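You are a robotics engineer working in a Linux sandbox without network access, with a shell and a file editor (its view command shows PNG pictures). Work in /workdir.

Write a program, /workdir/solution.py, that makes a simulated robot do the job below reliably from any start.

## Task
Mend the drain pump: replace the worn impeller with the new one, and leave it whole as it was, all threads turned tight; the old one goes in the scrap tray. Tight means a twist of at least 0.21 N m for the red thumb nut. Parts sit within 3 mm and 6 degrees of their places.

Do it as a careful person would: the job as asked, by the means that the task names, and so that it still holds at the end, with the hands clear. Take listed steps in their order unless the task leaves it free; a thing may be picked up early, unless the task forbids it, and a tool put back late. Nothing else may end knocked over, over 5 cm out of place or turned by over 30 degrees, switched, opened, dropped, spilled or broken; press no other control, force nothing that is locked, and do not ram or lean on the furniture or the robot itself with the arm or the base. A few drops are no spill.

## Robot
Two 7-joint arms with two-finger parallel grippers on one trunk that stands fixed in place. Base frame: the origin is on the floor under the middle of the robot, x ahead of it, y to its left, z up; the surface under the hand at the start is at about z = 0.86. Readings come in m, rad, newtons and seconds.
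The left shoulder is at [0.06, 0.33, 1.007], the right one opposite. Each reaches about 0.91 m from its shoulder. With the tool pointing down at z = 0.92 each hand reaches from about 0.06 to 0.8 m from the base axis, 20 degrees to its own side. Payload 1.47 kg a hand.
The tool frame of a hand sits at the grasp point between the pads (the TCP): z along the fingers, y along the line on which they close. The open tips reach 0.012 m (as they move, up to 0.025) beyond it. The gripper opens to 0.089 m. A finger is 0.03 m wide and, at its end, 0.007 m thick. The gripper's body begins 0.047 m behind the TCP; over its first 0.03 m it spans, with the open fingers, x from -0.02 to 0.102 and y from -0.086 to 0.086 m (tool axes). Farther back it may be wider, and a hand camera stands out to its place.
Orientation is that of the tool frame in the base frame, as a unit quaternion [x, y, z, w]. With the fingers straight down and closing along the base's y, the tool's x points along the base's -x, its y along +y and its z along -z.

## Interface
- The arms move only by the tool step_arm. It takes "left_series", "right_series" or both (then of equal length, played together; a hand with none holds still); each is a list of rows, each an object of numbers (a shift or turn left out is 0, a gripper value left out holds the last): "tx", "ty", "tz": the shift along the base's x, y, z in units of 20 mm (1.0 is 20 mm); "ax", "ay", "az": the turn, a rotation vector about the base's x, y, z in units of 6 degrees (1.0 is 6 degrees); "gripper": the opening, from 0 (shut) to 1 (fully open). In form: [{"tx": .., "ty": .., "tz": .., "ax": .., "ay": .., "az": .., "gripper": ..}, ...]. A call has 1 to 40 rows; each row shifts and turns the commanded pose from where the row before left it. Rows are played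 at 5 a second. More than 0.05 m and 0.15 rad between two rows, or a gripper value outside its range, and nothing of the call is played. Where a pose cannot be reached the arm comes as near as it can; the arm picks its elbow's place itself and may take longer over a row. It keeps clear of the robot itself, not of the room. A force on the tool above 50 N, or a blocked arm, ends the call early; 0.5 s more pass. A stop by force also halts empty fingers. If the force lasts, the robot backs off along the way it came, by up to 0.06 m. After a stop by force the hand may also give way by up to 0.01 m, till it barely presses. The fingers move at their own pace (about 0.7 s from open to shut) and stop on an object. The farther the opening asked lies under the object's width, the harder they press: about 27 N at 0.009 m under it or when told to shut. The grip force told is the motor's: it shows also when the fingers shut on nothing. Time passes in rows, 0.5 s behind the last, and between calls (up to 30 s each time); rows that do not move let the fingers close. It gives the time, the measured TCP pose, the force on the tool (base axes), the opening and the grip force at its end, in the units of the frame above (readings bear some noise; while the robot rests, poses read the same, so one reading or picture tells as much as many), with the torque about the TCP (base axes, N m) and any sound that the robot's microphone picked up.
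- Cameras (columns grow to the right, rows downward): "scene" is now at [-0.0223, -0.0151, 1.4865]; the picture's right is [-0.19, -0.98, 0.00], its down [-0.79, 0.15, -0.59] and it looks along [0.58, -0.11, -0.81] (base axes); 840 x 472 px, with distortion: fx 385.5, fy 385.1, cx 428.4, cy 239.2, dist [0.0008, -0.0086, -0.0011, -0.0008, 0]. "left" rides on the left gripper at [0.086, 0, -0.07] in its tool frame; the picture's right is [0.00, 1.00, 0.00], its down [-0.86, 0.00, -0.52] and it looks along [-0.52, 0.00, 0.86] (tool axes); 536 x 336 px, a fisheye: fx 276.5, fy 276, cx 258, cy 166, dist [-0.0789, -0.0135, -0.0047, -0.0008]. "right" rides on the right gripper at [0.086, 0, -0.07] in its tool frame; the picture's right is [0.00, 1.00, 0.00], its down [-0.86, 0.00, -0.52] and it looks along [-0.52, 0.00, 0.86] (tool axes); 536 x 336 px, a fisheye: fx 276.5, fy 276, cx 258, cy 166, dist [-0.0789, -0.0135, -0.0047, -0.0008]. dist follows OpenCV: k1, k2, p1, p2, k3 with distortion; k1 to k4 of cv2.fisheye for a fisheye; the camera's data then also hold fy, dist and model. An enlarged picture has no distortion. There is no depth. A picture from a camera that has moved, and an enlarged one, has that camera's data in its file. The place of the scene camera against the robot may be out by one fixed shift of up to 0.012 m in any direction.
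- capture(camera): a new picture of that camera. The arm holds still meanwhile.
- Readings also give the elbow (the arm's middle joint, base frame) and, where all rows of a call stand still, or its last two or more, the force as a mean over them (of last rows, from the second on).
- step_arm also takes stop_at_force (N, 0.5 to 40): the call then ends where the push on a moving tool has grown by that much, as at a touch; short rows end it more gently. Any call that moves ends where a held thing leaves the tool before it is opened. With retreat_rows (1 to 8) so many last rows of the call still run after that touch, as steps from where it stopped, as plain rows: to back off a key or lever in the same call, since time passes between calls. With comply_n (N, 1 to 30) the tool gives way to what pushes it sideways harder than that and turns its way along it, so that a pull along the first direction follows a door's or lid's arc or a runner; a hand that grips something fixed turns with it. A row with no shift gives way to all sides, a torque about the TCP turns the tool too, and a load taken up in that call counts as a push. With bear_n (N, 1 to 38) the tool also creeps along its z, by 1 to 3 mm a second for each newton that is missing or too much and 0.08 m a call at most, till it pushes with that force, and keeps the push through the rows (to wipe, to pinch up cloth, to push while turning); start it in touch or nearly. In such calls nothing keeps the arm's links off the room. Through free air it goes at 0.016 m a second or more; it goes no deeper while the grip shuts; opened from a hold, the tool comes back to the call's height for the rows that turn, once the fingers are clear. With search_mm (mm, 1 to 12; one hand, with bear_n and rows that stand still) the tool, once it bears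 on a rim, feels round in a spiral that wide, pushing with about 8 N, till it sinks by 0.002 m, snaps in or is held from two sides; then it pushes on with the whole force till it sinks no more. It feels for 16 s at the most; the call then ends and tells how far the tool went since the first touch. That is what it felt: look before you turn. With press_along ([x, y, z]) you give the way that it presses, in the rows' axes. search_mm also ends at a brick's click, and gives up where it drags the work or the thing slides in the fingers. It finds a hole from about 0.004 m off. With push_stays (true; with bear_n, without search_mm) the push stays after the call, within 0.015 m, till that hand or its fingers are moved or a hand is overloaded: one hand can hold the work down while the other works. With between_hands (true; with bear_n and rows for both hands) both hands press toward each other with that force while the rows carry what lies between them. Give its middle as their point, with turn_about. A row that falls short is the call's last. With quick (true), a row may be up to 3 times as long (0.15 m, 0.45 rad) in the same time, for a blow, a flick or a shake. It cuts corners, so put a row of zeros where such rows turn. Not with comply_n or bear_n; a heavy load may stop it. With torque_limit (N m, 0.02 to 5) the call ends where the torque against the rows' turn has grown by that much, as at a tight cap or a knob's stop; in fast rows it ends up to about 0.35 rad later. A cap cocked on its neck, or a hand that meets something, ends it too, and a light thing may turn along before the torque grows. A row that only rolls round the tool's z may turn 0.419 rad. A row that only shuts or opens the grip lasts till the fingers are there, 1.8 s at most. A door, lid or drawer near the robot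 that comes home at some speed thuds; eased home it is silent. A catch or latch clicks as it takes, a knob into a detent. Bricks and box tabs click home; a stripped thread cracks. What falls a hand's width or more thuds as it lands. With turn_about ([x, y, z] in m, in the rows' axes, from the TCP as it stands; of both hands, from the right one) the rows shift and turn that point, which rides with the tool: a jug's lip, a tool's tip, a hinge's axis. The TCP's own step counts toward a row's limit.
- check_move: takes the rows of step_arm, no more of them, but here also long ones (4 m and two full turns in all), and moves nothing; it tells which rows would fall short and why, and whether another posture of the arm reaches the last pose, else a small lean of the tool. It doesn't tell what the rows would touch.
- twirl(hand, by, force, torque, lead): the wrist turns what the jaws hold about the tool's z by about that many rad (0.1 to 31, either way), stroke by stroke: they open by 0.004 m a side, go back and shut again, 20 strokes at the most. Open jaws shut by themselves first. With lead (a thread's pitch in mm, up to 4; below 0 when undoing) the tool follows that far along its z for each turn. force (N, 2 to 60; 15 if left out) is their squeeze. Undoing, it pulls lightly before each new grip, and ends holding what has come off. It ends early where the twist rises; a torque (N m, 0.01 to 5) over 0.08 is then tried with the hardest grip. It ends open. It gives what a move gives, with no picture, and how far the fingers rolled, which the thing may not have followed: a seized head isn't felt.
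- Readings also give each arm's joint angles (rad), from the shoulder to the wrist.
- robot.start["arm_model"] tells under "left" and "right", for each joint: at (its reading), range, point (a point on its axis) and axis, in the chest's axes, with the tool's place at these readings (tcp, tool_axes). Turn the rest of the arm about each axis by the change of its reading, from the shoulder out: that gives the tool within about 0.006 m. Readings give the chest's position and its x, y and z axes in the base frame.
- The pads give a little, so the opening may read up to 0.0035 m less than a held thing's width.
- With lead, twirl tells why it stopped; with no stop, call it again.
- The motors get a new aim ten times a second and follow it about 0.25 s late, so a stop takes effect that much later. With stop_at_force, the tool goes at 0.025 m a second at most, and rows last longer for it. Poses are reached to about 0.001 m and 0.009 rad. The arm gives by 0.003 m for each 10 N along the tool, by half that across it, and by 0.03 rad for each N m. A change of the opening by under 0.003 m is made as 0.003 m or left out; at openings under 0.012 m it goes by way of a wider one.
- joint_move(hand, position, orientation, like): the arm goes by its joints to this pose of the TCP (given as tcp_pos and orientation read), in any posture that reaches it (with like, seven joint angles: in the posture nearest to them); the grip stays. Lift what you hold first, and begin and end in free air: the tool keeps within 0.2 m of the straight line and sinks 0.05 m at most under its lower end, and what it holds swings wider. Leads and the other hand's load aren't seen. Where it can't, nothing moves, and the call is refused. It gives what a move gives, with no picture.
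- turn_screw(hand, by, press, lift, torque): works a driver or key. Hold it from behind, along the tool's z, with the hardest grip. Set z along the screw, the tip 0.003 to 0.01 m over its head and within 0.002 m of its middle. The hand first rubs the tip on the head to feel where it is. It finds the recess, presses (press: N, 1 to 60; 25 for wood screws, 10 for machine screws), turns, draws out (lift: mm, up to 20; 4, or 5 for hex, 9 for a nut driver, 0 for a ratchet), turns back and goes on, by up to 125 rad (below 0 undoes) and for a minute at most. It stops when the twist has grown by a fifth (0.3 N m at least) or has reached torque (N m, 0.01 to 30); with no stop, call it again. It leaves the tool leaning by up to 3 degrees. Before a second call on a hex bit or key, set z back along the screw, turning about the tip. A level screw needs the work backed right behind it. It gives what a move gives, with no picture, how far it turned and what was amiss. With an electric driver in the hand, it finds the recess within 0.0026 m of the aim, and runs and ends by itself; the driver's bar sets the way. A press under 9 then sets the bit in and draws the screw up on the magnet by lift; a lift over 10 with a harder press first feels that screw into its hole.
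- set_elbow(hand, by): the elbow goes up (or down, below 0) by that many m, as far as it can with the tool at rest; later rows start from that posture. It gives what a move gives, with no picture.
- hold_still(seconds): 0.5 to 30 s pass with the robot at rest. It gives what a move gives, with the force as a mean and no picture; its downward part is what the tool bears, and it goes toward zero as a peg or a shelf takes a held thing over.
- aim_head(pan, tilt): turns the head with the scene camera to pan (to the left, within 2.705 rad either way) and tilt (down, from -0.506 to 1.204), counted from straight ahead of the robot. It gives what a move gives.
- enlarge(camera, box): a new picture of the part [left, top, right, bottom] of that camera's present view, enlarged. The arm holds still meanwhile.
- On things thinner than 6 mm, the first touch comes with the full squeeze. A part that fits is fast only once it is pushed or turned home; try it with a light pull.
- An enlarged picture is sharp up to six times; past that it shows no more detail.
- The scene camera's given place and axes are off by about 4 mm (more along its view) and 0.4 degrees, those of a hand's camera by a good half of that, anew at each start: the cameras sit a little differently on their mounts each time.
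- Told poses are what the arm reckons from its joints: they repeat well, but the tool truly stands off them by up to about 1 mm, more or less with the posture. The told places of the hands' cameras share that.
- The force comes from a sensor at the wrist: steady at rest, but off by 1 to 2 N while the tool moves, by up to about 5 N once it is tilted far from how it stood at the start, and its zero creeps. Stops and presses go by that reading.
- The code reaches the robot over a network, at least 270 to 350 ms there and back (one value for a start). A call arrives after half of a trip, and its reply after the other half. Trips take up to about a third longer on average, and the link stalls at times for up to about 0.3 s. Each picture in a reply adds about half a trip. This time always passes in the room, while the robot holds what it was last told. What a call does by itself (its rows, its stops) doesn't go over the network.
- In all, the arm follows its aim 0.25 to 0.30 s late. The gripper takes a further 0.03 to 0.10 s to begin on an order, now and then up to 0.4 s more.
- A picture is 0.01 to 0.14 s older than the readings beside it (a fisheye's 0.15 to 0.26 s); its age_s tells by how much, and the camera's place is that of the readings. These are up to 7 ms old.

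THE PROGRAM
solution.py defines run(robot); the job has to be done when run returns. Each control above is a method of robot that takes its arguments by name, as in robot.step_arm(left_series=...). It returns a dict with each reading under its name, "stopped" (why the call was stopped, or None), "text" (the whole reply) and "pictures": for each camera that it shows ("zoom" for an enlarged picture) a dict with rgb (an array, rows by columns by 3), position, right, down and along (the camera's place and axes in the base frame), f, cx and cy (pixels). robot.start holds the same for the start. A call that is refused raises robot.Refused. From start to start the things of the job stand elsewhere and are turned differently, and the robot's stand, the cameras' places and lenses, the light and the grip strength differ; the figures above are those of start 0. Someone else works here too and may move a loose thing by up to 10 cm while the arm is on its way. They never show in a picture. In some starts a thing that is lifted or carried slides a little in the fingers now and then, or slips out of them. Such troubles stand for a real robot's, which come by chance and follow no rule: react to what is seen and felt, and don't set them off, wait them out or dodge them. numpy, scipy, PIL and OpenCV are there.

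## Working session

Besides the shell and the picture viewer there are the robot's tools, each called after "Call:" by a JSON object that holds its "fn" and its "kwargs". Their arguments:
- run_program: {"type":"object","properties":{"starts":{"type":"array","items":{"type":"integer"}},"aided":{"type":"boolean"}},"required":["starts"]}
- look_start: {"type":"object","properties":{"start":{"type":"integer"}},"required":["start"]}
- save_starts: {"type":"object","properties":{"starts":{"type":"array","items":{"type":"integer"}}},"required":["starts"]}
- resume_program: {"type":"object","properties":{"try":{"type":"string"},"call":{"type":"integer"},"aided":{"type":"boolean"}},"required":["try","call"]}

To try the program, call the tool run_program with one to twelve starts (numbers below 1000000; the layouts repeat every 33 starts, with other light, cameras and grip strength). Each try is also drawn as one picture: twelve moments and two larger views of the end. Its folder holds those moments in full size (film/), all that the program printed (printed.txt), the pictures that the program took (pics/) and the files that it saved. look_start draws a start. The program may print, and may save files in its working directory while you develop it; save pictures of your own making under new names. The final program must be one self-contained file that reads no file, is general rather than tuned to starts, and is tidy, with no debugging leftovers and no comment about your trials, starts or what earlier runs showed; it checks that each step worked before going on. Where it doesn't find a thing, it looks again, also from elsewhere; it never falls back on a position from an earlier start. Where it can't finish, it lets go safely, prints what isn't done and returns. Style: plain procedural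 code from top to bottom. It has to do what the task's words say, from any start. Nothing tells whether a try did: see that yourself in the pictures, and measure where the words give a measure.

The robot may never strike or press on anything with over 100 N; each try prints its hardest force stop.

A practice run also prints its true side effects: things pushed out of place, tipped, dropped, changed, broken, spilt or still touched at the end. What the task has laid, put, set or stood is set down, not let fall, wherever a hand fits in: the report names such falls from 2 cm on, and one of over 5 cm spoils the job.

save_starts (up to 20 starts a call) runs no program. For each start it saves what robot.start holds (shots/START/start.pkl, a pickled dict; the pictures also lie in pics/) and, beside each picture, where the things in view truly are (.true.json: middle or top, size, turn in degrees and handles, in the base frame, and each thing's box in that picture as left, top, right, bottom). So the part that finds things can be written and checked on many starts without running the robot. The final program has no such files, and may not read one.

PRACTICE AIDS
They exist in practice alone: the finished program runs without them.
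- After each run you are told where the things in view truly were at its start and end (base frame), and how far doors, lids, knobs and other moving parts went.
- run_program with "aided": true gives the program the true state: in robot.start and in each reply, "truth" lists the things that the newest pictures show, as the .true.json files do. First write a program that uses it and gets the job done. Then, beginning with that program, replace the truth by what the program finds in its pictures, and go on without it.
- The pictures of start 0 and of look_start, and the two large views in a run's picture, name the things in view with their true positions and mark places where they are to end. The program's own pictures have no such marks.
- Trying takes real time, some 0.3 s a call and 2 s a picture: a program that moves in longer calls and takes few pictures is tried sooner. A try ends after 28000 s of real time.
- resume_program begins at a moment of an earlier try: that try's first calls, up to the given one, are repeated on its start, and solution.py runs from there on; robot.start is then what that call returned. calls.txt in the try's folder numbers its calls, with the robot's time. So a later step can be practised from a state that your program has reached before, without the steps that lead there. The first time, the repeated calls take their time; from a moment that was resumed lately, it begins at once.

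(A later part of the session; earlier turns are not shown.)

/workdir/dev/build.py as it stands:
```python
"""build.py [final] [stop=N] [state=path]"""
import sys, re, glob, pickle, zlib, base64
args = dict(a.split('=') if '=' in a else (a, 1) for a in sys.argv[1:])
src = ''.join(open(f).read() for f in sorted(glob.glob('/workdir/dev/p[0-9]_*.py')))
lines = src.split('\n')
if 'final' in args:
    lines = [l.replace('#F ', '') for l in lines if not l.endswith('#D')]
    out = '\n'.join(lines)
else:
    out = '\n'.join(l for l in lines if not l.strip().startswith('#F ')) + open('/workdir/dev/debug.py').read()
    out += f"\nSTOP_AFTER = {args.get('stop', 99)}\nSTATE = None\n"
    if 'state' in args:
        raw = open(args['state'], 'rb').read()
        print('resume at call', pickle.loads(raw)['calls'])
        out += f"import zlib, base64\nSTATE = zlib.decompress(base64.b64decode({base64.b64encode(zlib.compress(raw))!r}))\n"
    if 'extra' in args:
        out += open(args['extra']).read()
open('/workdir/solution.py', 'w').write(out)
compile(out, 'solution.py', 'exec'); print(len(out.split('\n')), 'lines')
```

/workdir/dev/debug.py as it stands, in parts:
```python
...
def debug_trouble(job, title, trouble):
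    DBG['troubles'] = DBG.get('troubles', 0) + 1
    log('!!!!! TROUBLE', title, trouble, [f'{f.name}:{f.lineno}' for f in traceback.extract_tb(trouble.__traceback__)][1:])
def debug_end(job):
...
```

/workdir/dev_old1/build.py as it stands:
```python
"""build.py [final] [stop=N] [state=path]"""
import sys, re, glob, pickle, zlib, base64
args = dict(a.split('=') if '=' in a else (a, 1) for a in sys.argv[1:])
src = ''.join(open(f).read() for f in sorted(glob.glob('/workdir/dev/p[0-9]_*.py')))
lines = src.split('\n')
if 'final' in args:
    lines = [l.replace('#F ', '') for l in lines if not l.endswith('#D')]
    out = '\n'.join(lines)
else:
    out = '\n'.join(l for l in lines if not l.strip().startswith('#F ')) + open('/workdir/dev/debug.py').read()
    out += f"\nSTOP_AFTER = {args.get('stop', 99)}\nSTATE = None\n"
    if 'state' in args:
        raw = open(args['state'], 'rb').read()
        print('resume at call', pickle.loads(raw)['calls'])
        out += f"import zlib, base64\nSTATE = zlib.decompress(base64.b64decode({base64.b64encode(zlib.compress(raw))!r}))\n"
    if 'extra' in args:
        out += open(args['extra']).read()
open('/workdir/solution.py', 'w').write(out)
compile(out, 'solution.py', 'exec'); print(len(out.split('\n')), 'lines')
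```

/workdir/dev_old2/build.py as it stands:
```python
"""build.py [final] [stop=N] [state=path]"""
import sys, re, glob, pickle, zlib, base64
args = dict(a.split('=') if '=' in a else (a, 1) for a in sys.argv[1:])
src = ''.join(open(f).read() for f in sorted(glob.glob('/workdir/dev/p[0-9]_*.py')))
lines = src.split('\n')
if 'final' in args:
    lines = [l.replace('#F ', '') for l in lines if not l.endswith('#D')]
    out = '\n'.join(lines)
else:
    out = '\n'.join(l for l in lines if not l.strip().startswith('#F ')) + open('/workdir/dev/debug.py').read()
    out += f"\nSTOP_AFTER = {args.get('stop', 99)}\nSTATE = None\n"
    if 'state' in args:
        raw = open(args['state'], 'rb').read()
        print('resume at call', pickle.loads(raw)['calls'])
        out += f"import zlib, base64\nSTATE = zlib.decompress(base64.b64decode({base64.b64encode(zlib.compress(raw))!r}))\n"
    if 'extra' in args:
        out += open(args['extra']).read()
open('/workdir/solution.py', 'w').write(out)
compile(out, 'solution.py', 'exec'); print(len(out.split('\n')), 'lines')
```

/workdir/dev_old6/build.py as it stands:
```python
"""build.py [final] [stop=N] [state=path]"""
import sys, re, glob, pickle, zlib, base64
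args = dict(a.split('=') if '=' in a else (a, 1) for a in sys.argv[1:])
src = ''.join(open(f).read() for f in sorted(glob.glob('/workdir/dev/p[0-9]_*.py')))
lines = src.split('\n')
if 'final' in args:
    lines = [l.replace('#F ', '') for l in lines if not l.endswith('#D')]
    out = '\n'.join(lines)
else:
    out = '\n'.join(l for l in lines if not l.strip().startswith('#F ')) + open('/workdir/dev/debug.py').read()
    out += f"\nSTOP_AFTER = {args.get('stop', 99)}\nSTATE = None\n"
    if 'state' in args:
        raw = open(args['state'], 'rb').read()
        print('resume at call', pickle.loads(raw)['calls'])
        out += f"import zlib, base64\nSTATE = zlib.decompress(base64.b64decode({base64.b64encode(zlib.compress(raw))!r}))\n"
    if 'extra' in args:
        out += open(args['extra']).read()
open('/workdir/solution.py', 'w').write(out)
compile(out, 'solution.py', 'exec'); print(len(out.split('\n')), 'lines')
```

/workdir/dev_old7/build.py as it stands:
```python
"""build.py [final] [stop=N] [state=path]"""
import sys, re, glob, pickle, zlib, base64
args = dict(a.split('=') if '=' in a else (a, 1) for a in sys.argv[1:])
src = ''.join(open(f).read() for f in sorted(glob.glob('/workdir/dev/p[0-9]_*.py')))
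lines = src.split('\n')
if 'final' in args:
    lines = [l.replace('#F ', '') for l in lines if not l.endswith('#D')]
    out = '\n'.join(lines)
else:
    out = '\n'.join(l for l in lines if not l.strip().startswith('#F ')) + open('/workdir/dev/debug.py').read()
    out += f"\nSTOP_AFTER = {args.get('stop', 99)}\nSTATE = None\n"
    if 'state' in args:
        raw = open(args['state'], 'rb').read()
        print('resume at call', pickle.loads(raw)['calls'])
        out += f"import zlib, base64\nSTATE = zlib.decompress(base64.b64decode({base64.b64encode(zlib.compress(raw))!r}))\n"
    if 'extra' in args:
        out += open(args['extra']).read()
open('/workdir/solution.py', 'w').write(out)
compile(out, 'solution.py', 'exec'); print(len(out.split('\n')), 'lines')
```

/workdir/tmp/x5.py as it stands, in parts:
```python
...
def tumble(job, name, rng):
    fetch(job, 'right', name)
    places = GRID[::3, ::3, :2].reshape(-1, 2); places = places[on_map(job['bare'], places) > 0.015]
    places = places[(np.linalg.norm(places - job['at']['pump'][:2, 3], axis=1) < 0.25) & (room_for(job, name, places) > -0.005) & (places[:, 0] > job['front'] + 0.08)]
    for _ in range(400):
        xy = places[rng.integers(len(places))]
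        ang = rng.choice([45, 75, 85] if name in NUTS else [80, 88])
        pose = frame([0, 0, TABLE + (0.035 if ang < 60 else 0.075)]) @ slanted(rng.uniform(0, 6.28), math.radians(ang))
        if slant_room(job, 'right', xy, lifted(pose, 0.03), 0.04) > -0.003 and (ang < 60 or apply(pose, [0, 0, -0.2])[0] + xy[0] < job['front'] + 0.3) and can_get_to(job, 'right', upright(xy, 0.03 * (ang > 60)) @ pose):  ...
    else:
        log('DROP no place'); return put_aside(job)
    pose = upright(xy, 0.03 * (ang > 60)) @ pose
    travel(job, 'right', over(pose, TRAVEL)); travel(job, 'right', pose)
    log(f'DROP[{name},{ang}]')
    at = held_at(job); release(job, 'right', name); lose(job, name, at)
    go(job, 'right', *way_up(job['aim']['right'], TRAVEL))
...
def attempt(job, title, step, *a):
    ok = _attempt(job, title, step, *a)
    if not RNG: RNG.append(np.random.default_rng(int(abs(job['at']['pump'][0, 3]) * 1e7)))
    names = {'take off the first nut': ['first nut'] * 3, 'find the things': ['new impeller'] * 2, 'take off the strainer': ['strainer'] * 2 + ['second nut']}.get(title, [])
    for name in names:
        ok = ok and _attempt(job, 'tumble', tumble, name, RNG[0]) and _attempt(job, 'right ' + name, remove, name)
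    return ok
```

```bash
cd /workdir; python - <<'EOF'
s=open('tmp/x5.py').read()
a=s.index("    names = {"); b=s.index("\n",a)
s=s[:a]+"    names = {'take off the strainer': ['strainer'] * 2 + ['new impeller', 'second nut', 'first nut', 'second nut']}.get(title, [])"+s[b:]
s=s.replace("job['front'] + 0.08","job['front'] + 0.12")
open('tmp/x5.py','w').write(s)
EOF
python dev/build.py stop=4 extra=tmp/x5.py
```

```text
1945 lines
```

Call:
{"fn": "run_program", "kwargs": {"starts": [210,252,267,277,284,295,201,222], "aided": true}}

```text
start 210: the program ran to its end; ended at 1703 s after 684 calls; force stops 0; side effects: none; picture: runs/043_start210/film.png
truly, at the start (base frame, m): drain pump motor middle [0.523, -0.169, 0.934], turned -80.0 degrees; new impeller middle [0.394, 0.041, 0.877], turned 88.0 degrees; pump cover middle [0.512, -0.171, 0.976], turned -80.0 degrees; red thumb nut middle [0.514, -0.117, 0.995], turned -80.0 degrees; red thumb nut middle [0.532, -0.221, 0.995], turned -80.0 degrees; drain scrap top [0.535, 0.06, 0.864], turned 90.0 degrees; spares dish middle [0.394, 0.041, 0.866], turned 88.0 degrees; scrap tray middle [0.535, 0.06, 0.866], turned 90.0 degrees; button back middle [0.629, -0.021, 0.862], turned 90.0 degrees; silver bangle middle [0.65, 0.09, 0.864], turned 90.0 degrees; button back middle [0.618, -0.066, 0.862], turned 90.0 degrees; folded glasses middle [0.65, 0.23, 0.881], turned -100.0 degrees; cloth button shell middle [0.672, -0.048, 0.862], turned 90.0 degrees; button back middle [0.647, -0.099, 0.862], turned 90.0 degrees; cloth button shell middle [0.688, -0.002, 0.862], turned 90.0 degrees
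truly, at the end (base frame, m): drain pump motor middle [0.523, -0.169, 0.934], turned -80.0 degrees; new impeller middle [0.484, -0.043, 0.873], turned 107.0 degrees; lint strainer middle [0.395, -0.091, 0.883], turned -170.0 degrees; pump cover middle [0.376, -0.221, 0.898], turned -30.0 degrees; red thumb nut middle [0.445, -0.291, 0.868], turned 148.0 degrees; red thumb nut middle [0.441, -0.294, 0.887], turned -40.0 degrees; worn impeller middle [0.523, -0.169, 0.943], turned -80.0 degrees; drain scrap top [0.535, 0.06, 0.864], turned 90.0 degrees; pump leaflet middle [0.445, -0.646, 0.993], turned -74.0 degrees
truly, parts that move: button press ram slides from 0 (shut) to 92 (open) mm: -0 at the start, -0 to -0 on the way, -0 at the end; bobbin winder power switch turns from 0 (shut) to 50 (open) degrees: -0 at the start, -0 to -0 on the way, -0 at the end
tumble: the right hand did not get where it should
right new impeller: the right hand did not get where it should
right new impeller: the right hand did not get where it should
right new impeller: the right hand did not get where it should
right new impeller: the right hand did not get where it should
right new impeller: the right hand did not get where it should
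right new impeller: the right hand did not get where it should
right new impeller: the right hand did not get where it should
right second nut: the second nut is not where it seems to be
right second nut: the second nut is not where it seems to be
right second nut: the second nut is not where it seems to be
right second nut: the second nut is not where it seems to be
right second nut: the second nut is not where it seems to be
right second nut: the second nut is not where it seems to be
right second nut: the second nut is not where it seems to be
right second nut: the second nut is not where it seems to be
Not done: take off the strainer; put the worn impeller in the tray; fit the new impeller; put back the strainer; put back the cover; screw on the first nut; screw on the second nut; tighten the nuts

start 252: the program ran to its end; ended at 1343 s after 515 calls; force stops 0; side effects: none; picture: runs/043_start252/film.png
truly, at the start (base frame, m): drain pump motor middle [0.455, -0.147, 0.934], turned -87.0 degrees; new impeller middle [0.463, 0.096, 0.877], turned 92.0 degrees; pump cover middle [0.444, -0.148, 0.976], turned -87.0 degrees; red thumb nut middle [0.452, -0.094, 0.995], turned -87.0 degrees; red thumb nut middle [0.458, -0.2, 0.995], turned -87.0 degrees; drain scrap top [0.585, 0.06, 0.864], turned 90.0 degrees; spares dish middle [0.463, 0.096, 0.866], turned 92.0 degrees; scrap tray middle [0.585, 0.06, 0.866], turned 90.0 degrees; silver bangle middle [0.7, 0.09, 0.864], turned 90.0 degrees; button back middle [0.679, -0.021, 0.862], turned 90.0 degrees; folded glasses middle [0.7, 0.23, 0.881], turned -100.0 degrees; button back middle [0.668, -0.066, 0.862], turned 90.0 degrees
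truly, at the end (base frame, m): drain pump motor middle [0.455, -0.147, 0.934], turned -87.0 degrees; new impeller middle [0.463, 0.096, 0.877], turned 92.0 degrees; lint strainer middle [0.52, -0.088, 0.883], turned -177.0 degrees; pump cover middle [0.588, -0.191, 0.898], turned -79.0 degrees; red thumb nut middle [0.492, -0.012, 0.868], turned -157.0 degrees; red thumb nut middle [0.404, -0.276, 0.868], turned -98.0 degrees; worn impeller middle [0.455, -0.147, 0.943], turned -87.0 degrees; drain scrap top [0.585, 0.06, 0.864], turned 90.0 degrees; pump leaflet middle [0.501, -0.552, 0.993], turned -86.0 degrees
truly, parts that move: button press ram slides from 0 (shut) to 92 (open) mm: -0 at the start, -0 to -0 on the way, -0 at the end
right strainer: the strainer is not where it seems to be
right strainer: the strainer is not where it seems to be
right strainer: the strainer is not where it seems to be
right strainer: the strainer is not where it seems to be
right strainer: the strainer is not where it seems to be
right strainer: the strainer is not where it seems to be
right strainer: the strainer is not where it seems to be
right strainer: the strainer is not where it seems to be
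Not done: take off the strainer; put the worn impeller in the tray; fit the new impeller; put back the strainer; put back the cover; screw on the first nut; screw on the second nut; tighten the nuts

start 267: the program ran to its end; ended at 1015 s after 435 calls; force stops 0; side effects: drain strainer on the floor; picture: runs/043_start267/film.png
truly, at the start (base frame, m): drain pump motor middle [0.392, -0.143, 0.934], turned -98.0 degrees; new impeller middle [0.35, 0.062, 0.877], turned 84.0 degrees; pump cover middle [0.382, -0.142, 0.976], turned -98.0 degrees; red thumb nut middle [0.4, -0.091, 0.995], turned -98.0 degrees; red thumb nut middle [0.385, -0.196, 0.995], turned -98.0 degrees; drain scrap top [0.485, 0.16, 0.864], turned 90.0 degrees; spares dish middle [0.35, 0.062, 0.866], turned 84.0 degrees; scrap tray middle [0.485, 0.16, 0.866], turned 90.0 degrees; button back middle [0.568, 0.034, 0.862], turned 90.0 degrees; button back middle [0.579, 0.079, 0.862], turned 90.0 degrees; button back middle [0.597, 0.001, 0.862], turned 90.0 degrees; button back middle [0.576, -0.056, 0.862], turned 90.0 degrees; cloth button shell middle [0.622, 0.052, 0.862], turned 90.0 degrees; silver bangle middle [0.6, 0.19, 0.864], turned 90.0 degrees; cloth button shell middle [0.638, 0.098, 0.862], turned 90.0 degrees; cloth button shell middle [0.631, -0.033, 0.862], turned 90.0 degrees
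truly, at the end (base frame, m): drain pump motor middle [0.392, -0.143, 0.934], turned -98.0 degrees; new impeller middle [0.35, 0.062, 0.877], turned 84.0 degrees; pump cover middle [0.531, -0.192, 0.898], turned -59.0 degrees; red thumb nut middle [0.522, -0.082, 0.868], turned 177.0 degrees; red thumb nut middle [0.523, -0.019, 0.868], turned -131.0 degrees; worn impeller middle [0.392, -0.143, 0.943], turned -98.0 degrees; drain scrap top [0.485, 0.16, 0.864], turned 90.0 degrees; pump leaflet middle [0.386, -0.511, 0.993], turned -90.0 degrees
truly, parts that move: button press ram slides from 0 (shut) to 92 (open) mm: -0 at the start, -0 to -0 on the way, -0 at the end; bobbin winder power switch turns from 0 (shut) to 50 (open) degrees: -0 at the start, -0 to -0 on the way, -0 at the end; ultrasonic cleaner start button slides from 0 (shut) to 3 (open) mm: -0 at the start, -0 to -0 on the way, -0 at the end; ultrasonic cleaner lid turns from 0 (shut) to 100 (open) degrees: -0 at the start, -0 to -0 on the way, -0 at the end; ironing press dial turns from 0 (shut) to 150 (open) degrees: 0 at the start, 0 to 0 on the way, 0 at the end; press plate turns from 0 (shut) to 62 (open) degrees: 61.8 at the start, 61.8 to 61.8 on the way, 61.8 at the end
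right strainer: the strainer is not where it seems to be
right strainer: the strainer is not to be found
right strainer: the strainer is not to be found
right strainer: the strainer is not where it seems to be
right strainer: the strainer is not to be found
right strainer: the strainer is not to be found
right strainer: the strainer is not to be found
right strainer: the strainer is not to be found
Not done: take off the strainer; put the worn impeller in the tray; fit the new impeller; put back the strainer; put back the cover; screw on the first nut; screw on the second nut; tighten the nuts

start 277: the program ran to its end; ended at 1031 s after 430 calls; force stops 0; side effects: drain strainer on the floor; picture: runs/043_start277/film.png
truly, at the start (base frame, m): drain pump motor middle [0.459, -0.028, 0.934], turned -77.0 degrees; new impeller middle [0.355, 0.154, 0.877], turned 95.0 degrees; pump cover middle [0.448, -0.03, 0.976], turned -77.0 degrees; red thumb nut middle [0.447, 0.024, 0.995], turned -77.0 degrees; red thumb nut middle [0.471, -0.08, 0.995], turned -77.0 degrees; drain scrap top [0.485, 0.21, 0.864], turned 90.0 degrees; spares dish middle [0.355, 0.154, 0.866], turned 95.0 degrees; scrap tray middle [0.485, 0.21, 0.866], turned 90.0 degrees; pump leaflet middle [0.408, -0.39, 0.993], turned -95.0 degrees; button back middle [0.579, 0.129, 0.862], turned 90.0 degrees; button back middle [0.568, 0.084, 0.862], turned 90.0 degrees; silver bangle middle [0.6, 0.24, 0.864], turned 90.0 degrees; button back middle [0.597, 0.051, 0.862], turned 90.0 degrees; cloth button shell middle [0.622, 0.102, 0.862], turned 90.0 degrees
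truly, at the end (base frame, m): drain pump motor middle [0.459, -0.028, 0.934], turned -77.0 degrees; new impeller middle [0.354, 0.155, 0.877], turned 96.0 degrees; pump cover middle [0.319, -0.101, 0.898], turned -27.0 degrees; red thumb nut middle [0.348, -0.004, 0.868], turned -45.0 degrees; red thumb nut middle [0.3, -0.003, 0.868], turned 22.0 degrees; worn impeller middle [0.459, -0.028, 0.943], turned -77.0 degrees; drain scrap top [0.485, 0.21, 0.864], turned 90.0 degrees; pump leaflet middle [0.408, -0.39, 0.993], turned -95.0 degrees
truly, parts that move: button press ram slides from 0 (shut) to 92 (open) mm: -0 at the start, -0 to -0 on the way, -0 at the end
right strainer: the strainer is not to be found
right strainer: the strainer is not to be found
right strainer: the strainer is not to be found
right strainer: the strainer is not to be found
right strainer: the strainer is not to be found
right strainer: the strainer is not to be found
right strainer: the strainer is not to be found
right strainer: the strainer is not where it seems to be
Not done: take off the strainer; put the worn impeller in the tray; fit the new impeller; put back the strainer; put back the cover; screw on the first nut; screw on the second nut; tighten the nuts

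start 284: the program ran to its end; ended at 1333 s after 558 calls; force stops 0; side effects: none; picture: runs/043_start284/film.png
truly, at the start (base frame, m): drain pump motor middle [0.367, -0.077, 0.934], turned -132.0 degrees; new impeller middle [0.346, 0.117, 0.877], turned 107.0 degrees; pump cover middle [0.359, -0.07, 0.976], turned -132.0 degrees; red thumb nut middle [0.403, -0.038, 0.995], turned -132.0 degrees; red thumb nut middle [0.332, -0.117, 0.995], turned -132.0 degrees; drain scrap top [0.485, 0.11, 0.864], turned 90.0 degrees; spares dish middle [0.346, 0.117, 0.866], turned 107.0 degrees; scrap tray middle [0.485, 0.11, 0.866], turned 90.0 degrees; silver bangle middle [0.6, 0.14, 0.864], turned 90.0 degrees; folded glasses middle [0.6, 0.28, 0.881], turned -100.0 degrees; button back middle [0.579, 0.029, 0.862], turned 90.0 degrees; button back middle [0.568, -0.016, 0.862], turned 90.0 degrees; cloth button shell middle [0.638, 0.048, 0.862], turned 90.0 degrees; cloth button shell middle [0.622, 0.002, 0.862], turned 90.0 degrees; button back middle [0.597, -0.049, 0.862], turned 90.0 degrees; button back middle [0.576, -0.106, 0.862], turned 90.0 degrees
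truly, at the end (base frame, m): drain pump motor middle [0.367, -0.077, 0.934], turned -132.0 degrees; new impeller middle [0.476, -0.004, 0.873], turned 115.0 degrees; lint strainer middle [0.484, -0.132, 0.883], turned 160.0 degrees; pump cover middle [0.353, -0.244, 0.898], turned -89.0 degrees; red thumb nut middle [0.484, -0.204, 0.868], turned -68.0 degrees; red thumb nut middle [0.309, 0.012, 0.868], turned 2.0 degrees; worn impeller middle [0.367, -0.077, 0.943], turned -132.0 degrees; drain scrap top [0.485, 0.112, 0.864], turned 91.0 degrees; pump leaflet middle [0.386, -0.581, 0.993], turned -96.0 degrees; ironing press dial middle [0.519, 0.61, 0.893], turned to 0.0 degrees (shut 0.0, open 150.0)
truly, parts that move: ironing press dial turns from 0 (shut) to 150 (open) degrees: 0 at the start, 0 to 0 on the way, 0 at the end; button press ram slides from 0 (shut) to 92 (open) mm: -0 at the start, -0 to -0 on the way, -0 at the end; bobbin winder power switch turns from 0 (shut) to 50 (open) degrees: -0 at the start, -0 to -0 on the way, -0 at the end; ultrasonic cleaner start button slides from 0 (shut) to 3 (open) mm: -0 at the start, -0 to -0 on the way, -0 at the end
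right second nut: the second nut is out of reach of the right hand

start 295: the program ran to its end; ended at 2011 s after 820 calls; force stops 0; side effects: none; picture: runs/043_start295/film.png
truly, at the start (base frame, m): drain pump motor middle [0.438, -0.04, 0.934], turned -55.0 degrees; new impeller middle [0.38, 0.135, 0.877], turned 99.0 degrees; pump cover middle [0.429, -0.046, 0.976], turned -55.0 degrees; red thumb nut middle [0.407, 0.003, 0.995], turned -55.0 degrees; red thumb nut middle [0.468, -0.083, 0.995], turned -55.0 degrees; drain scrap top [0.535, 0.16, 0.864], turned 90.0 degrees; spares dish middle [0.38, 0.135, 0.866], turned 99.0 degrees; pump leaflet middle [0.419, -0.472, 0.993], turned -91.0 degrees
truly, at the end (base frame, m): drain pump motor middle [0.437, -0.04, 0.934], turned -55.0 degrees; new impeller middle [0.349, -0.123, 0.873], turned -86.0 degrees; lint strainer middle [0.523, 0.002, 0.883], turned -154.0 degrees; pump cover middle [0.547, -0.149, 0.898], turned -83.0 degrees; red thumb nut middle [0.485, 0.06, 0.868], turned 74.0 degrees; red thumb nut middle [0.341, 0.044, 0.868], turned -1.0 degrees; worn impeller middle [0.437, -0.04, 0.943], turned -55.0 degrees; drain scrap top [0.535, 0.16, 0.864], turned 90.0 degrees; pump leaflet middle [0.423, -0.476, 0.993], turned -91.0 degrees
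truly, parts that move: button press ram slides from 0 (shut) to 92 (open) mm: -0 at the start, -0 to -0 on the way, -0 at the end
right new impeller: the new impeller does not come to stand there
tumble: the fingers met something on their way down
tumble: the fingers met something on their way down
tumble: the fingers met something on their way down
tumble: the fingers met something on their way down
tumble: the fingers met something on their way down
tumble: the right hand did not get where it should
tumble: the fingers missed the first nut
tumble: the right hand did not get where it should
Not done: take off the strainer; put the worn impeller in the tray; fit the new impeller; put back the strainer; put back the cover; screw on the first nut; screw on the second nut; tighten the nuts
clear the hands: the right hand did not get where it should
clear the hands: the right hand did not get where it should
clear the hands: the right hand did not get where it should
clear the hands: the right hand did not get where it should
clear the hands: the right hand did not get where it should
clear the hands: the right hand did not get where it should
clear the hands: the right hand did not get where it should

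start 201: the program ran to its end; ended at 1246 s after 528 calls; force stops 0; side effects: none; picture: runs/043_start201/film.png
truly, at the start (base frame, m): drain pump motor middle [0.393, -0.143, 0.934], turned -98.0 degrees; new impeller middle [0.35, 0.062, 0.877], turned 84.0 degrees; pump cover middle [0.382, -0.142, 0.976], turned -98.0 degrees; red thumb nut middle [0.4, -0.091, 0.995], turned -98.0 degrees; red thumb nut middle [0.385, -0.196, 0.995], turned -98.0 degrees; drain scrap top [0.485, 0.16, 0.864], turned 90.0 degrees; spares dish middle [0.35, 0.062, 0.866], turned 84.0 degrees; scrap tray middle [0.485, 0.16, 0.866], turned 90.0 degrees; button back middle [0.568, 0.034, 0.862], turned 90.0 degrees; button back middle [0.579, 0.079, 0.862], turned 90.0 degrees; button press ram middle [0.78, -0.02, 1.123], slid to -0.0 (shut 0.0, open 0.092); button back middle [0.597, 0.001, 0.862], turned 90.0 degrees; pump leaflet middle [0.386, -0.51, 0.993], turned -90.0 degrees; button back middle [0.576, -0.056, 0.862], turned 90.0 degrees; cloth button shell middle [0.622, 0.052, 0.862], turned 90.0 degrees; silver bangle middle [0.6, 0.19, 0.864], turned 90.0 degrees
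truly, at the end (base frame, m): drain pump motor middle [0.393, -0.143, 0.934], turned -97.0 degrees; new impeller middle [0.308, -0.038, 0.873], turned 23.0 degrees; lint strainer middle [0.526, -0.019, 0.883], turned -52.0 degrees; pump cover middle [0.53, -0.19, 0.898], turned -83.0 degrees; red thumb nut middle [0.309, 0.172, 0.868], turned -107.0 degrees; red thumb nut middle [0.364, 0.164, 0.868], turned 54.0 degrees; worn impeller middle [0.393, -0.143, 0.943], turned -97.0 degrees; drain scrap top [0.485, 0.16, 0.864], turned 90.0 degrees; pump leaflet middle [0.386, -0.51, 0.993], turned -90.0 degrees
truly, parts that move: button press ram slides from 0 (shut) to 92 (open) mm: -0 at the start, -0 to -0 on the way, -0 at the end; bobbin winder power switch turns from 0 (shut) to 50 (open) degrees: -0 at the start, -0 to -0 on the way, -0 at the end

start 222: the program ran to its end; ended at 1052 s after 440 calls; force stops 0; side effects: drain strainer on the floor; picture: runs/043_start222/film.png
truly, at the start (base frame, m): drain pump motor middle [0.459, -0.057, 0.934], turned -124.0 degrees; new impeller middle [0.399, 0.25, 0.877], turned 87.0 degrees; pump cover middle [0.45, -0.05, 0.976], turned -124.0 degrees; red thumb nut middle [0.489, -0.013, 0.995], turned -124.0 degrees; red thumb nut middle [0.429, -0.1, 0.995], turned -124.0 degrees; drain scrap top [0.535, 0.21, 0.864], turned 90.0 degrees; pump leaflet middle [0.439, -0.4, 0.993], turned -83.0 degrees; spares dish middle [0.399, 0.25, 0.866], turned 87.0 degrees
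truly, at the end (base frame, m): drain pump motor middle [0.46, -0.057, 0.934], turned -124.0 degrees; new impeller middle [0.399, 0.25, 0.877], turned 87.0 degrees; pump cover middle [0.444, 0.094, 0.898], turned -43.0 degrees; red thumb nut middle [0.34, -0.041, 0.868], turned -52.0 degrees; red thumb nut middle [0.372, 0.141, 0.868], turned -162.0 degrees; worn impeller middle [0.46, -0.057, 0.943], turned -124.0 degrees; drain scrap top [0.535, 0.21, 0.864], turned 90.0 degrees; pump leaflet middle [0.439, -0.4, 0.993], turned -83.0 degrees
truly, parts that move: button press ram slides from 0 (shut) to 92 (open) mm: -0 at the start, -0 to -0 on the way, -0 at the end
tumble: the right hand did not get where it should
right strainer: the strainer is not to be found
right strainer: the strainer is not to be found
right strainer: the strainer is not to be found
right strainer: the strainer is not to be found
right strainer: the strainer is not to be found
right strainer: the strainer is not to be found
right strainer: the strainer is not to be found
right strainer: the strainer is not to be found
Not done: take off the strainer; put the worn impeller in the tray; fit the new impeller; put back the strainer; put back the cover; screw on the first nut; screw on the second nut; tighten the nuts
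```

```bash
cd /workdir; for s in 210 252 284 295 201; do echo "### $s"; awk '/step 4/{f=1} f' runs/043_start$s/log.txt | grep "DROP\|TROUBLE\|laid\|option" | sed -e 's/DROP fits/f/' -e 's/!!!!! TROUBLE//' | cut -c1-130 | tr '\n' '|' | sed 's/DROP\[/\n[/g' | cut -c1-1500; echo; done
```

```text
### 210
 tumble the right hand did not get where it should ['tumble:1932', 'travel:686', 'go:673']|
[strainer,80]|f 0.0 0.36 94|f 0.9 0.4 0|f 0.75 0.36 1|
[strainer,80]|f 0.85 0.51 1|f 0.67 0.36 1|
[new impeller,88]|f 0.79 0.99 138|f 0.59 0.74 138|option 0.0064 [ 0.59  -0.08   0.894] twist -6 slant -15| right new impeller the right hand did not get where it should ['recover:1600', 'take_aslant:1551', 'draw_out:1418', 'go:673']|option 0.0165 [0.385 0.147 0.895] twist 109 slant 52| right new impeller the right hand did not get where it should ['recover:1594', 'lay_down:1576', 'travel:688', 'go:673']|option 0.0165 [0.385 0.147 0.895] twist 109 slant 52| right new impeller the right hand did not get where it should ['recover:1594', 'lay_down:1576', 'travel:688', 'go:673']|option 0.0165 [0.385 0.147 0.895] twist 109 slant 52| right new impeller the right hand did not get where it should ['recover:1594', 'lay_down:1576', 'travel:688', 'go:673']|option 0.0165 [0.385 0.147 0.895] twist 109 slant 52| right new impeller the right hand did not get where it should ['recover:1594', 'lay_down:1576', 'travel:688', 'go:673']|option 0.0165 [0.385 0.147 0.895] twist 109 slant 52| right new impeller the right hand did not get where it should ['recover:1594', 'lay_down:1576', 'travel:688', 'go:673']|option 0.0165 [0.385 0.147 0.895] twist 109 slant 52| right new impeller the right hand did not get where it should ['recover:1594', 'lay_down:1576', 'travel:688', 'go:673']|option 0.0165 [0.385 0.147 0.895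] twist 109 slant 52|laid new impeller [0.3762 0.1493 0.8856] 71 0.0|f 0.91 0.43 0|f 0.77 0.3 0|
[second nut,75]|f 0.32 0.4 95|f 0.37 0.32 28|f 0.0 0.21 39| right second nut the second nut is not where it seems to be ['recover:1596', 'track_down:1116']|f 0.35 0.34 26|f 0.0 0.41 91|f 0.0 0.0 0| right second nut the second nut is not where it seems to be ['recover:1596', 'track_down:1116']|f 0.33 0.37 37|f 0.34 0.29 44|f 0.32 0.28 51| right second nut the second nut is not where it seems to be ['recover:1596', 'track_down:1116']|f 0.3 0.35 21|f 0.0 0.28 81|f 0.0 0.0 0| right second nut the second nut is not where it seems to be ['recover:1596', 'track_down:1116']|f 0.33 0.34 48|f 0.0 0.28 102|f 0.0 0.0 0| right second nut the second nut is not where it seems to be ['recover:1596', 'track_down:1116']|f 0.32 0.35 33|f 0.34 0.46 91|f 0.28 0.3 49| right second nut the second nut is not where it seems to be ['recover:1596', 'track_down:1116']|f 0.32 0.36 32|f 0.27 0.38 90|f 0.24 0.29 9| right second nut the second nut is not where it seems to be ['recover:1596', 'track_down:1116']|f 0.34 0.37 30|f 0.0 0.41 91|f 0.33 0.32 58| right second nut the second nut is not where it seems to be ['recover:1596', 'track_down:1116']|

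### 252

[strainer,80]|f 0.84 0.34 1|f 0.87 0.26 1|
[strainer,80]|f 0.0 0.3 94|f 0.58 0.52 12|f 0.43 0.46 7|f 0.43 0.37 21| right strainer the strainer is not where it seems to be ['recover:1596', 'track_down:1116']|f 0.0 0.32 93|f 0.34 0.43 158|f 0.29 0.33 21| right strainer the strainer is not where it seems to be ['recover:1596', 'track_down:1116']|f 0.0 0.34 95|f 0.31 0.48 91|f 0.25 0.3 27| right strainer the strainer is not where it seems to be ['recover:1596', 'track_down:1116']|f 0.0 0.32 92|f 0.52 0.52 13|f 0.44 0.56 163|f 0.45 0.43 2| right strainer the strainer is not where it seems to be ['recover:1596', 'track_down:1116']|f 0.0 0.32 92|f 0.33 0.41 159|f 0.0 0.38 94| right strainer the strainer is not where it seems to be ['recover:1596', 'track_down:1116']|f 0.0 0.32 87|f 0.3 0.45 87|f 0.21 0.36 159| right strainer the strainer is not where it seems to be ['recover:1596', 'track_down:1116']|f 0.0 0.34 95|f 0.51 0.61 163|f 0.48 0.43 2|f 0.44 0.5 21| right strainer the strainer is not where it seems to be ['recover:1596', 'track_down:1116']|f 0.0 0.3 93|f 0.32 0.42 153|f 0.0 0.25 98| right strainer the strainer is not where it seems to be ['recover:1596', 'track_down:1116']|

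### 284

[strainer,80]|f 0.92 0.37 0|f 0.94 0.39 0|
[strainer,88]|f 0.91 0.4 0|f 0.95 0.36 0|
[new impeller,88]|f 0.39 0.96 138|f 0.63 0.92 138|option 0.0071 [ 0.622 -0.101  0.894] twist 123 slant -30|option -0.0048 [0.495 0.022 0.891] twist -84 slant 52|laid new impeller [0.5002 0.016  0.8828] 56 0.4|f 0.94 0.5 0|f 0.84 0.49 0|
[second nut,45]|f 0.93 0.68 2|f 0.95 0.61 2| right second nut the second nut is out of reach of the right hand ['remove:1764', 'fetch:1391', 'pick_up:1328', 'find:1172']|
[first nut,45]|f 0.89 0.56 0|f 0.81 0.65 1|
[second nut,45]|f 0.9 0.7 1|f 0.96 0.61 0|

### 295

[strainer,80]|f 0.71 0.44 15|f 0.96 0.38 16|
[strainer,80]|f 0.75 0.48 15|f 0.9 0.4 16|
[new impeller,80]|f 0.31 0.4 132|f 0.89 0.53 13|f 0.88 0.45 14| right new impeller the new impeller does not come to stand there ['remove:1769', 'put_aside:1381', 'set_down:1369']|
[second nut,45]|f 0.71 0.49 2|f 0.97 0.66 1| tumble the fingers met something on their way down ['tumble:1921', 'fetch:1388', 'pick_up:1329', 'reach_down:1286']| tumble the fingers met something on their way down ['tumble:1921', 'fetch:1388', 'pick_up:1329', 'reach_down:1286']|f 0.32 0.4 97|f 0.81 0.6 2|f 0.96 0.65 1|option 0.0091 [0.5   0.059 0.891] twist -101 slant 35| tumble the fingers met something on their way down ['tumble:1921', 'fetch:1388', 'pick_up:1327', 'recover:1600', 'take_aslant:154|f 0.32 0.37 19|f 0.84 0.65 1|f 0.94 0.59 0|option 0.0081 [0.501 0.058 0.891] twist 79 slant -30| tumble the fingers met something on their way down ['recover:1600', 'take_aslant:1549', 'reach_down:1286']|f 0.37 0.4 21|f 0.85 0.64 1|f 0.87 0.62 0|option 0.0022 [0.503 0.056 0.888] twist -116 slant 0|option -0.0024 [0.484 0.068 0.885] twist 47 slant 0|laid first nut [0.4838 0.0681 0.8598] 0 3.4|f 0.36 0.35 14|f 0.9 0.59 0|f 0.97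 0.68 0|option 0.0091 [0.484 0.071 0.891] twist 47 slant -30|option 0.0091 [0.484 0.07  0.891] twist 32 slant -30|option 0.0073 [0.486 0.069 0.891] twist -43 slant -30|option 0.0046 [0.475 0.074 0.889] twist -74 slant 52|option -0.0021 [0.481 0.065 0.888] twist -118 slant 52|option -0.0021 [0.477 0.063 0.888] twist -88 slant 52|laid first nut [0.4842 0.0559 0.8599] 0 -0.1|f 0.39 0.39 21|f 0.91 0.71 1|f 1.0 0.65 1|option 0.0091 [0.485 0.058 0.891] twist 33 slant -30|option 0.0091 [0.484 0.058 0.891] twist 48 slant -30|option 0.0027 [0.485 0.058 0.891] twist 18 s

### 201

[strainer,88]|f 0.88 0.3 6|f 0.96 0.24 6|
[strainer,80]|f 0.88 0.38 6|f 0.98 0.34 6|
[new impeller,80]|f 0.35 0.35 11|f 0.76 0.35 16|f 0.94 0.34 20|
[second nut,85]|f 0.74 0.6 1|f 0.92 0.59 0|
[first nut,75]|f 0.9 0.67 0|f 1.0 0.66 0|
[second nut,45]|f 0.36 0.77 94|f 0.43 0.84 87|option 0.0087 [0.474 0.027 0.893] twist -63 slant -15|option 0.0091 [0.453 0.057 0.888] twist -105 slant 52|laid second nut [0.4586 0.0468 0.8657] 20 -0.7|f 0.82 0.51 1|f 0.99 0.64 0|
```

```bash
cd /workdir; awk '/DROP\[new impeller/{f=1} f' runs/043_start210/log.txt | grep -v "<" | sed -n 12,75p | cut -c1-210
```

```text
DROP fits 0.59 0.74 138
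arm room new impeller 0.134
option 0.0064 [ 0.59  -0.08   0.894] twist -6 slant -15
  [340] t=758 r n=11 p=[590.0, -79.7, 1090.4] yaw=19.2 e=[0.4, 0.2, 0.4] F=[0.2, 0.0, 0.2] T=[0.01, 0.02, 0.01] g=69.9  
  [341] t=760 r n=2 p=[589.7, -80.5, 1049.0] yaw=19.0 S=-15 e=[0.1, -0.6, -1.0] F=[0.4, 0.4, -0.9] T=[-0.06, 0.07, 0.01] g=73.0  
  [342] t=766 r n=27 p=[589.5, -80.6, 919.9] yaw=19.2 S=-15 e=[-0.1, -0.7, 1.4] F=[0.1, 0.0, 0.2] T=[0.0, 0.0, 0.0] g=73.3 {'stop_at_force': 8} 
  [343] t=768 r n=5 p=[589.9, -80.0, 894.7] yaw=19.2 S=-15 e=[0.3, -0.1, 0.2] F=[-0.4, 0.2, 0.1] T=[-0.03, -0.07, 0.03] g=73.3 {'stop_at_force': 6} 
  [344] t=770 r n=2 p=[589.9, -80.2, 895.0] yaw=18.8 S=-15 e=[0.1, -0.2, 0.4] F=[-0.2, 0.2, -0.1] T=[-0.02, -0.03, 0.02] g=53.6  
  [345] t=772 r n=7 p=[589.8, -79.5, 915.6] yaw=18.8 S=-15 e=[0.0, 0.5, 1.0] F=[-0.5, 0.2, -0.2] T=[-0.03, -0.07, 0.01] g=53.6 {'stop_at_force': 7} 
  [346] t=774 r n=14 p=[587.7, -80.9, 1052.4] yaw=18.7 S=-15 e=[-2.1, -1.2, -37.6] F=[-0.4, 0.2, -0.2] T=[-0.02, -0.06, 0.02] g=53.6  
!!!!! TROUBLE right new impeller the right hand did not get where it should ['recover:1600', 'take_aslant:1551', 'draw_out:1418', 'go:673']
  [347] t=776 r n=5 p=[586.4, -81.0, 1054.6] yaw=18.7 S=-15 e=[-1.3, -0.1, -35.4] F=[-0.1, 0.4, -0.3] T=[-0.06, -0.03, 0.01] g=53.6 {'stop_at_force': 12} 
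option 0.0165 [0.385 0.147 0.895] twist 109 slant 52
  [349] t=780 r n=20 p=[585.5, -82.2, 1058.2] yaw=18.7 S=-15 e=[201.0, -229.1, -31.8] F=[-0.3, 0.4, -0.1] T=[-0.06, -0.04, 0.02] g=53.6  
!!!!! TROUBLE right new impeller the right hand did not get where it should ['recover:1594', 'lay_down:1576', 'travel:688', 'go:673']
  [350] t=781 r n=5 p=[584.6, -81.9, 1060.9] yaw=18.7 S=-15 e=[-0.9, 0.3, -29.1] F=[-0.2, 0.2, -0.2] T=[-0.03, -0.04, 0.01] g=53.6 {'stop_at_force': 12} 
option 0.0165 [0.385 0.147 0.895] twist 109 slant 52
  [352] t=785 r n=20 p=[584.2, -82.0, 1062.5] yaw=18.7 S=-15 e=[199.7, -228.9, -27.5] F=[-0.2, 0.3, -0.3] T=[-0.05, -0.04, 0.01] g=53.6  
!!!!! TROUBLE right new impeller the right hand did not get where it should ['recover:1594', 'lay_down:1576', 'travel:688', 'go:673']
  [353] t=786 r n=4 p=[582.8, -83.0, 1064.2] yaw=18.7 S=-15 e=[-1.4, -1.0, -25.8] F=[-0.4, 0.4, 0.0] T=[-0.07, -0.06, 0.02] g=53.6 {'stop_at_force': 12} 
option 0.0165 [0.385 0.147 0.895] twist 109 slant 52
  [355] t=790 r n=20 p=[581.5, -83.2, 1067.9] yaw=18.7 S=-15 e=[197.0, -230.1, -22.1] F=[-0.1, 0.3, -0.1] T=[-0.05, -0.03, 0.02] g=53.6  
!!!!! TROUBLE right new impeller the right hand did not get where it should ['recover:1594', 'lay_down:1576', 'travel:688', 'go:673']
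  [356] t=791 r n=4 p=[581.3, -83.5, 1069.9] yaw=18.7 S=-14 e=[-0.2, -0.3, -20.1] F=[0.0, 0.4, -0.1] T=[-0.05, -0.02, 0.01] g=53.6 {'stop_at_force': 12} 
option 0.0165 [0.385 0.147 0.895] twist 109 slant 52
  [358] t=796 r n=20 p=[580.9, -83.8, 1071.6] yaw=18.7 S=-14 e=[196.4, -230.7, -18.4] F=[-0.2, -0.1, 0.0] T=[0.0, -0.05, 0.0] g=53.6  
!!!!! TROUBLE right new impeller the right hand did not get where it should ['recover:1594', 'lay_down:1576', 'travel:688', 'go:673']
  [359] t=797 r n=4 p=[579.4, -84.6, 1072.8] yaw=18.7 S=-15 e=[-1.5, -0.8, -17.2] F=[0.0, 0.1, -0.1] T=[-0.01, -0.02, 0.0] g=53.6 {'stop_at_force': 12} 
option 0.0165 [0.385 0.147 0.895] twist 109 slant 52
  [361] t=801 r n=20 p=[579.0, -85.0, 1074.8] yaw=18.7 S=-14 e=[194.5, -231.9, -15.2] F=[-0.2, 0.1, 0.1] T=[0.0, -0.04, 0.01] g=53.6  
!!!!! TROUBLE right new impeller the right hand did not get where it should ['recover:1594', 'lay_down:1576', 'travel:688', 'go:673']
  [362] t=802 r n=4 p=[578.0, -84.7, 1076.2] yaw=18.7 S=-14 e=[-1.0, 0.3, -13.8] F=[-0.1, 0.1, -0.3] T=[0.0, -0.01, 0.01] g=53.6 {'stop_at_force': 12} 
option 0.0165 [0.385 0.147 0.895] twist 109 slant 52
  [364] t=806 r n=20 p=[577.6, -85.8, 1078.8] yaw=18.7 S=-14 e=[193.1, -232.7, -11.2] F=[-0.3, 0.2, 0.0] T=[-0.02, -0.05, 0.02] g=53.6  
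!!!!! TROUBLE right new impeller the right hand did not get where it should ['recover:1594', 'lay_down:1576', 'travel:688', 'go:673']
  [365] t=807 r n=3 p=[576.4, -85.7, 1080.8] yaw=18.7 S=-14 e=[-1.2, 0.1, -9.2] F=[0.1, 0.2, -0.1] T=[-0.02, 0.01, -0.01] g=53.6 {'stop_at_force': 12} 
option 0.0165 [0.385 0.147 0.895] twist 109 slant 52
  [367] t=816 r n=20 p=[384.2, 146.2, 1086.3] yaw=165.0 S=-7 e=[-0.3, -0.7, -3.7] F=[0.6, 0.2, 0.1] T=[-0.03, 0.09, 0.0] g=53.6  
  [368] t=817 r n=1 p=[384.2, 146.0, 1088.7] yaw=164.8 e=[-0.3, -0.9, -1.3] F=[0.2, 0.1, 0.0] T=[-0.02, 0.02, 0.01] g=53.6  
bare 0.056 0.056 0.028
  [370] t=820 r n=7 p=[384.8, 146.6, 1049.5] yaw=165.2 S=50 e=[0.3, -0.3, -0.5] F=[-2.1, 0.7, 0.2] T=[-0.03, -0.26, 0.02] g=53.6  
  [371] t=826 r n=27 p=[384.5, 146.7, 919.6] yaw=165.1 S=51 e=[-0.0, -0.2, -0.1] F=[-2.0, 0.4, 0.3] T=[0.01, -0.26, -0.02] g=53.6 {'stop_at_force': 8} 
  [372] t=828 r n=4 p=[384.8, 146.8, 901.0] yaw=164.9 S=52 e=[0.3, -0.1, 0.3] F=[-1.9, 0.6, 0.2] T=[0.0, -0.24, 0.02] g=53.6 {'stop_at_force': 4} 
  [373] t=831 r n=15 p=[384.8, 147.4, 894.7] yaw=164.9 S=52 e=[0.0, 0.0, 0.0] F=[-2.0, 0.9, 1.1] T=[-0.01, -0.25, 0.02] g=53.6 {'stop_at_force': 3} stopped in row 11 (right hand): the force on the tool change
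laid new impeller [0.3762 0.1493 0.8856] 71 0.0
  [374] t=832 r n=2 p=[384.8, 147.4, 894.6] yaw=164.9 S=52 e=[0.0, 0.0, -0.1] F=[-1.9, 1.0, 0.4] T=[-0.03, -0.24, 0.05] g=71.4  
  [375] t=834 r n=3 p=[384.7, 147.1, 924.4] yaw=164.9 S=52 e=[-0.1, -0.3, -0.3] F=[-1.9, 0.8, 0.3] T=[-0.02, -0.24, 0.02] g=71.4  
  [376] t=837 r n=12 p=[385.3, 146.9, 1089.5] yaw=165.1 e=[0.6, -0.3, -0.5] F=[0.6, 0.5, 0.1] T=[-0.07, 0.08, -0.01] g=71.4  
  [377] t=843 r n=24 p=[346.6, 163.6, 1104.8] yaw=-34.2 e=[-0.8, 0.4, -0.2] F=[0.4, -0.1, -0.1] T=[0.01, 0.06, -0.01] g=71.4  
  [379] t=847 r n=12 p=[352.0, 134.8, 1103.9] yaw=57.5 e=[-1.3, -0.3, -1.1] F=[0.3, 0.1, 0.1] T=[-0.01, 0.05, 0.0] g=71.4  
  [381] t=850 r n=12 p=[381.0, 142.1, 1105.8] yaw=149.5 e=[-0.2, 0.3, 0.8] F=[0.5, 0.3, 0.3] T=[-0.04, 0.08, 0.0] g=71.4  
DROP fits 0.91 0.43 0
  [383] t=857 r n=1 p=[361.4, 168.6, 1105.1] yaw=146.6 e=[1.0, -0.6, 0.1] F=[0.3, 0.0, 0.3] T=[-0.01, 0.04, 0.0] g=71.4  
  [385] t=861 r n=12 p=[392.3, 148.1, 1105.5] yaw=54.8 e=[-1.6, 0.9, 0.5] F=[0.3, 0.2, 0.1] T=[-0.03, 0.03, 0.0] g=71.4  
  [387] t=864 r n=12 p=[426.8, 123.7, 1105.1] yaw=-36.6 e=[0.8, 0.4, 0.1] F=[0.6, 0.3, 0.1] T=[-0.06, 0.08, 0.0] g=71.4  
DROP fits 0.77 0.3 0
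arm room new impeller 0.156
  [389] t=870 r n=5 p=[393.8, 147.3, 1090.3] yaw=-1.8 e=[-0.1, 0.2, 0.3] F=[0.4, 0.2, 0.0] T=[-0.04, 0.06, 0.01] g=71.4  
  [390] t=871 r n=2 p=[393.9, 146.3, 1050.2] yaw=-2.1 e=[-0.0, -0.8, 0.2] F=[0.5, 0.2, 0.4] T=[-0.03, 0.08, 0.0] g=31.5  
  [391] t=877 r n=26 p=[393.5, 147.0, 922.2] yaw=-1.9 e=[-0.4, -0.1, 0.6] F=[0.3, 0.3, 0.5] T=[-0.04, 0.05, -0.01] g=31.5 {'stop_at_force': 8} 
  [392] t=879 r n=5 p=[394.0, 146.6, 898.0] yaw=-1.9 e=[0.1, -0.5, 0.4] F=[0.4, 0.3, 0.3] T=[-0.05, 0.05, 0.02] g=31.5 {'stop_at_force': 6} 
  [393] t=881 r n=2 p=[394.0, 146.7, 898.3] yaw=-1.9 e=[0.0, -0.1, 0.5] F=[0.5, 0.0, 0.3] T=[-0.01, 0.07, 0.02] g=14.1  
  [394] t=883 r n=7 p=[394.2, 146.9, 918.7] yaw=-1.9 e=[0.2, 0.1, 0.9] F=[0.6, 0.5, 0.1] T=[-0.07, 0.08, -0.01] g=14.1 {'stop_at_force': 7} 
  [395] t=886 r n=13 p=[394.6, 146.6, 1089.7] yaw=-2.1 e=[0.5, -0.3, -0.3] F=[1.1, 0.4, 0.0] T=[-0.08, 0.14, 0.01] g=14.1  
```

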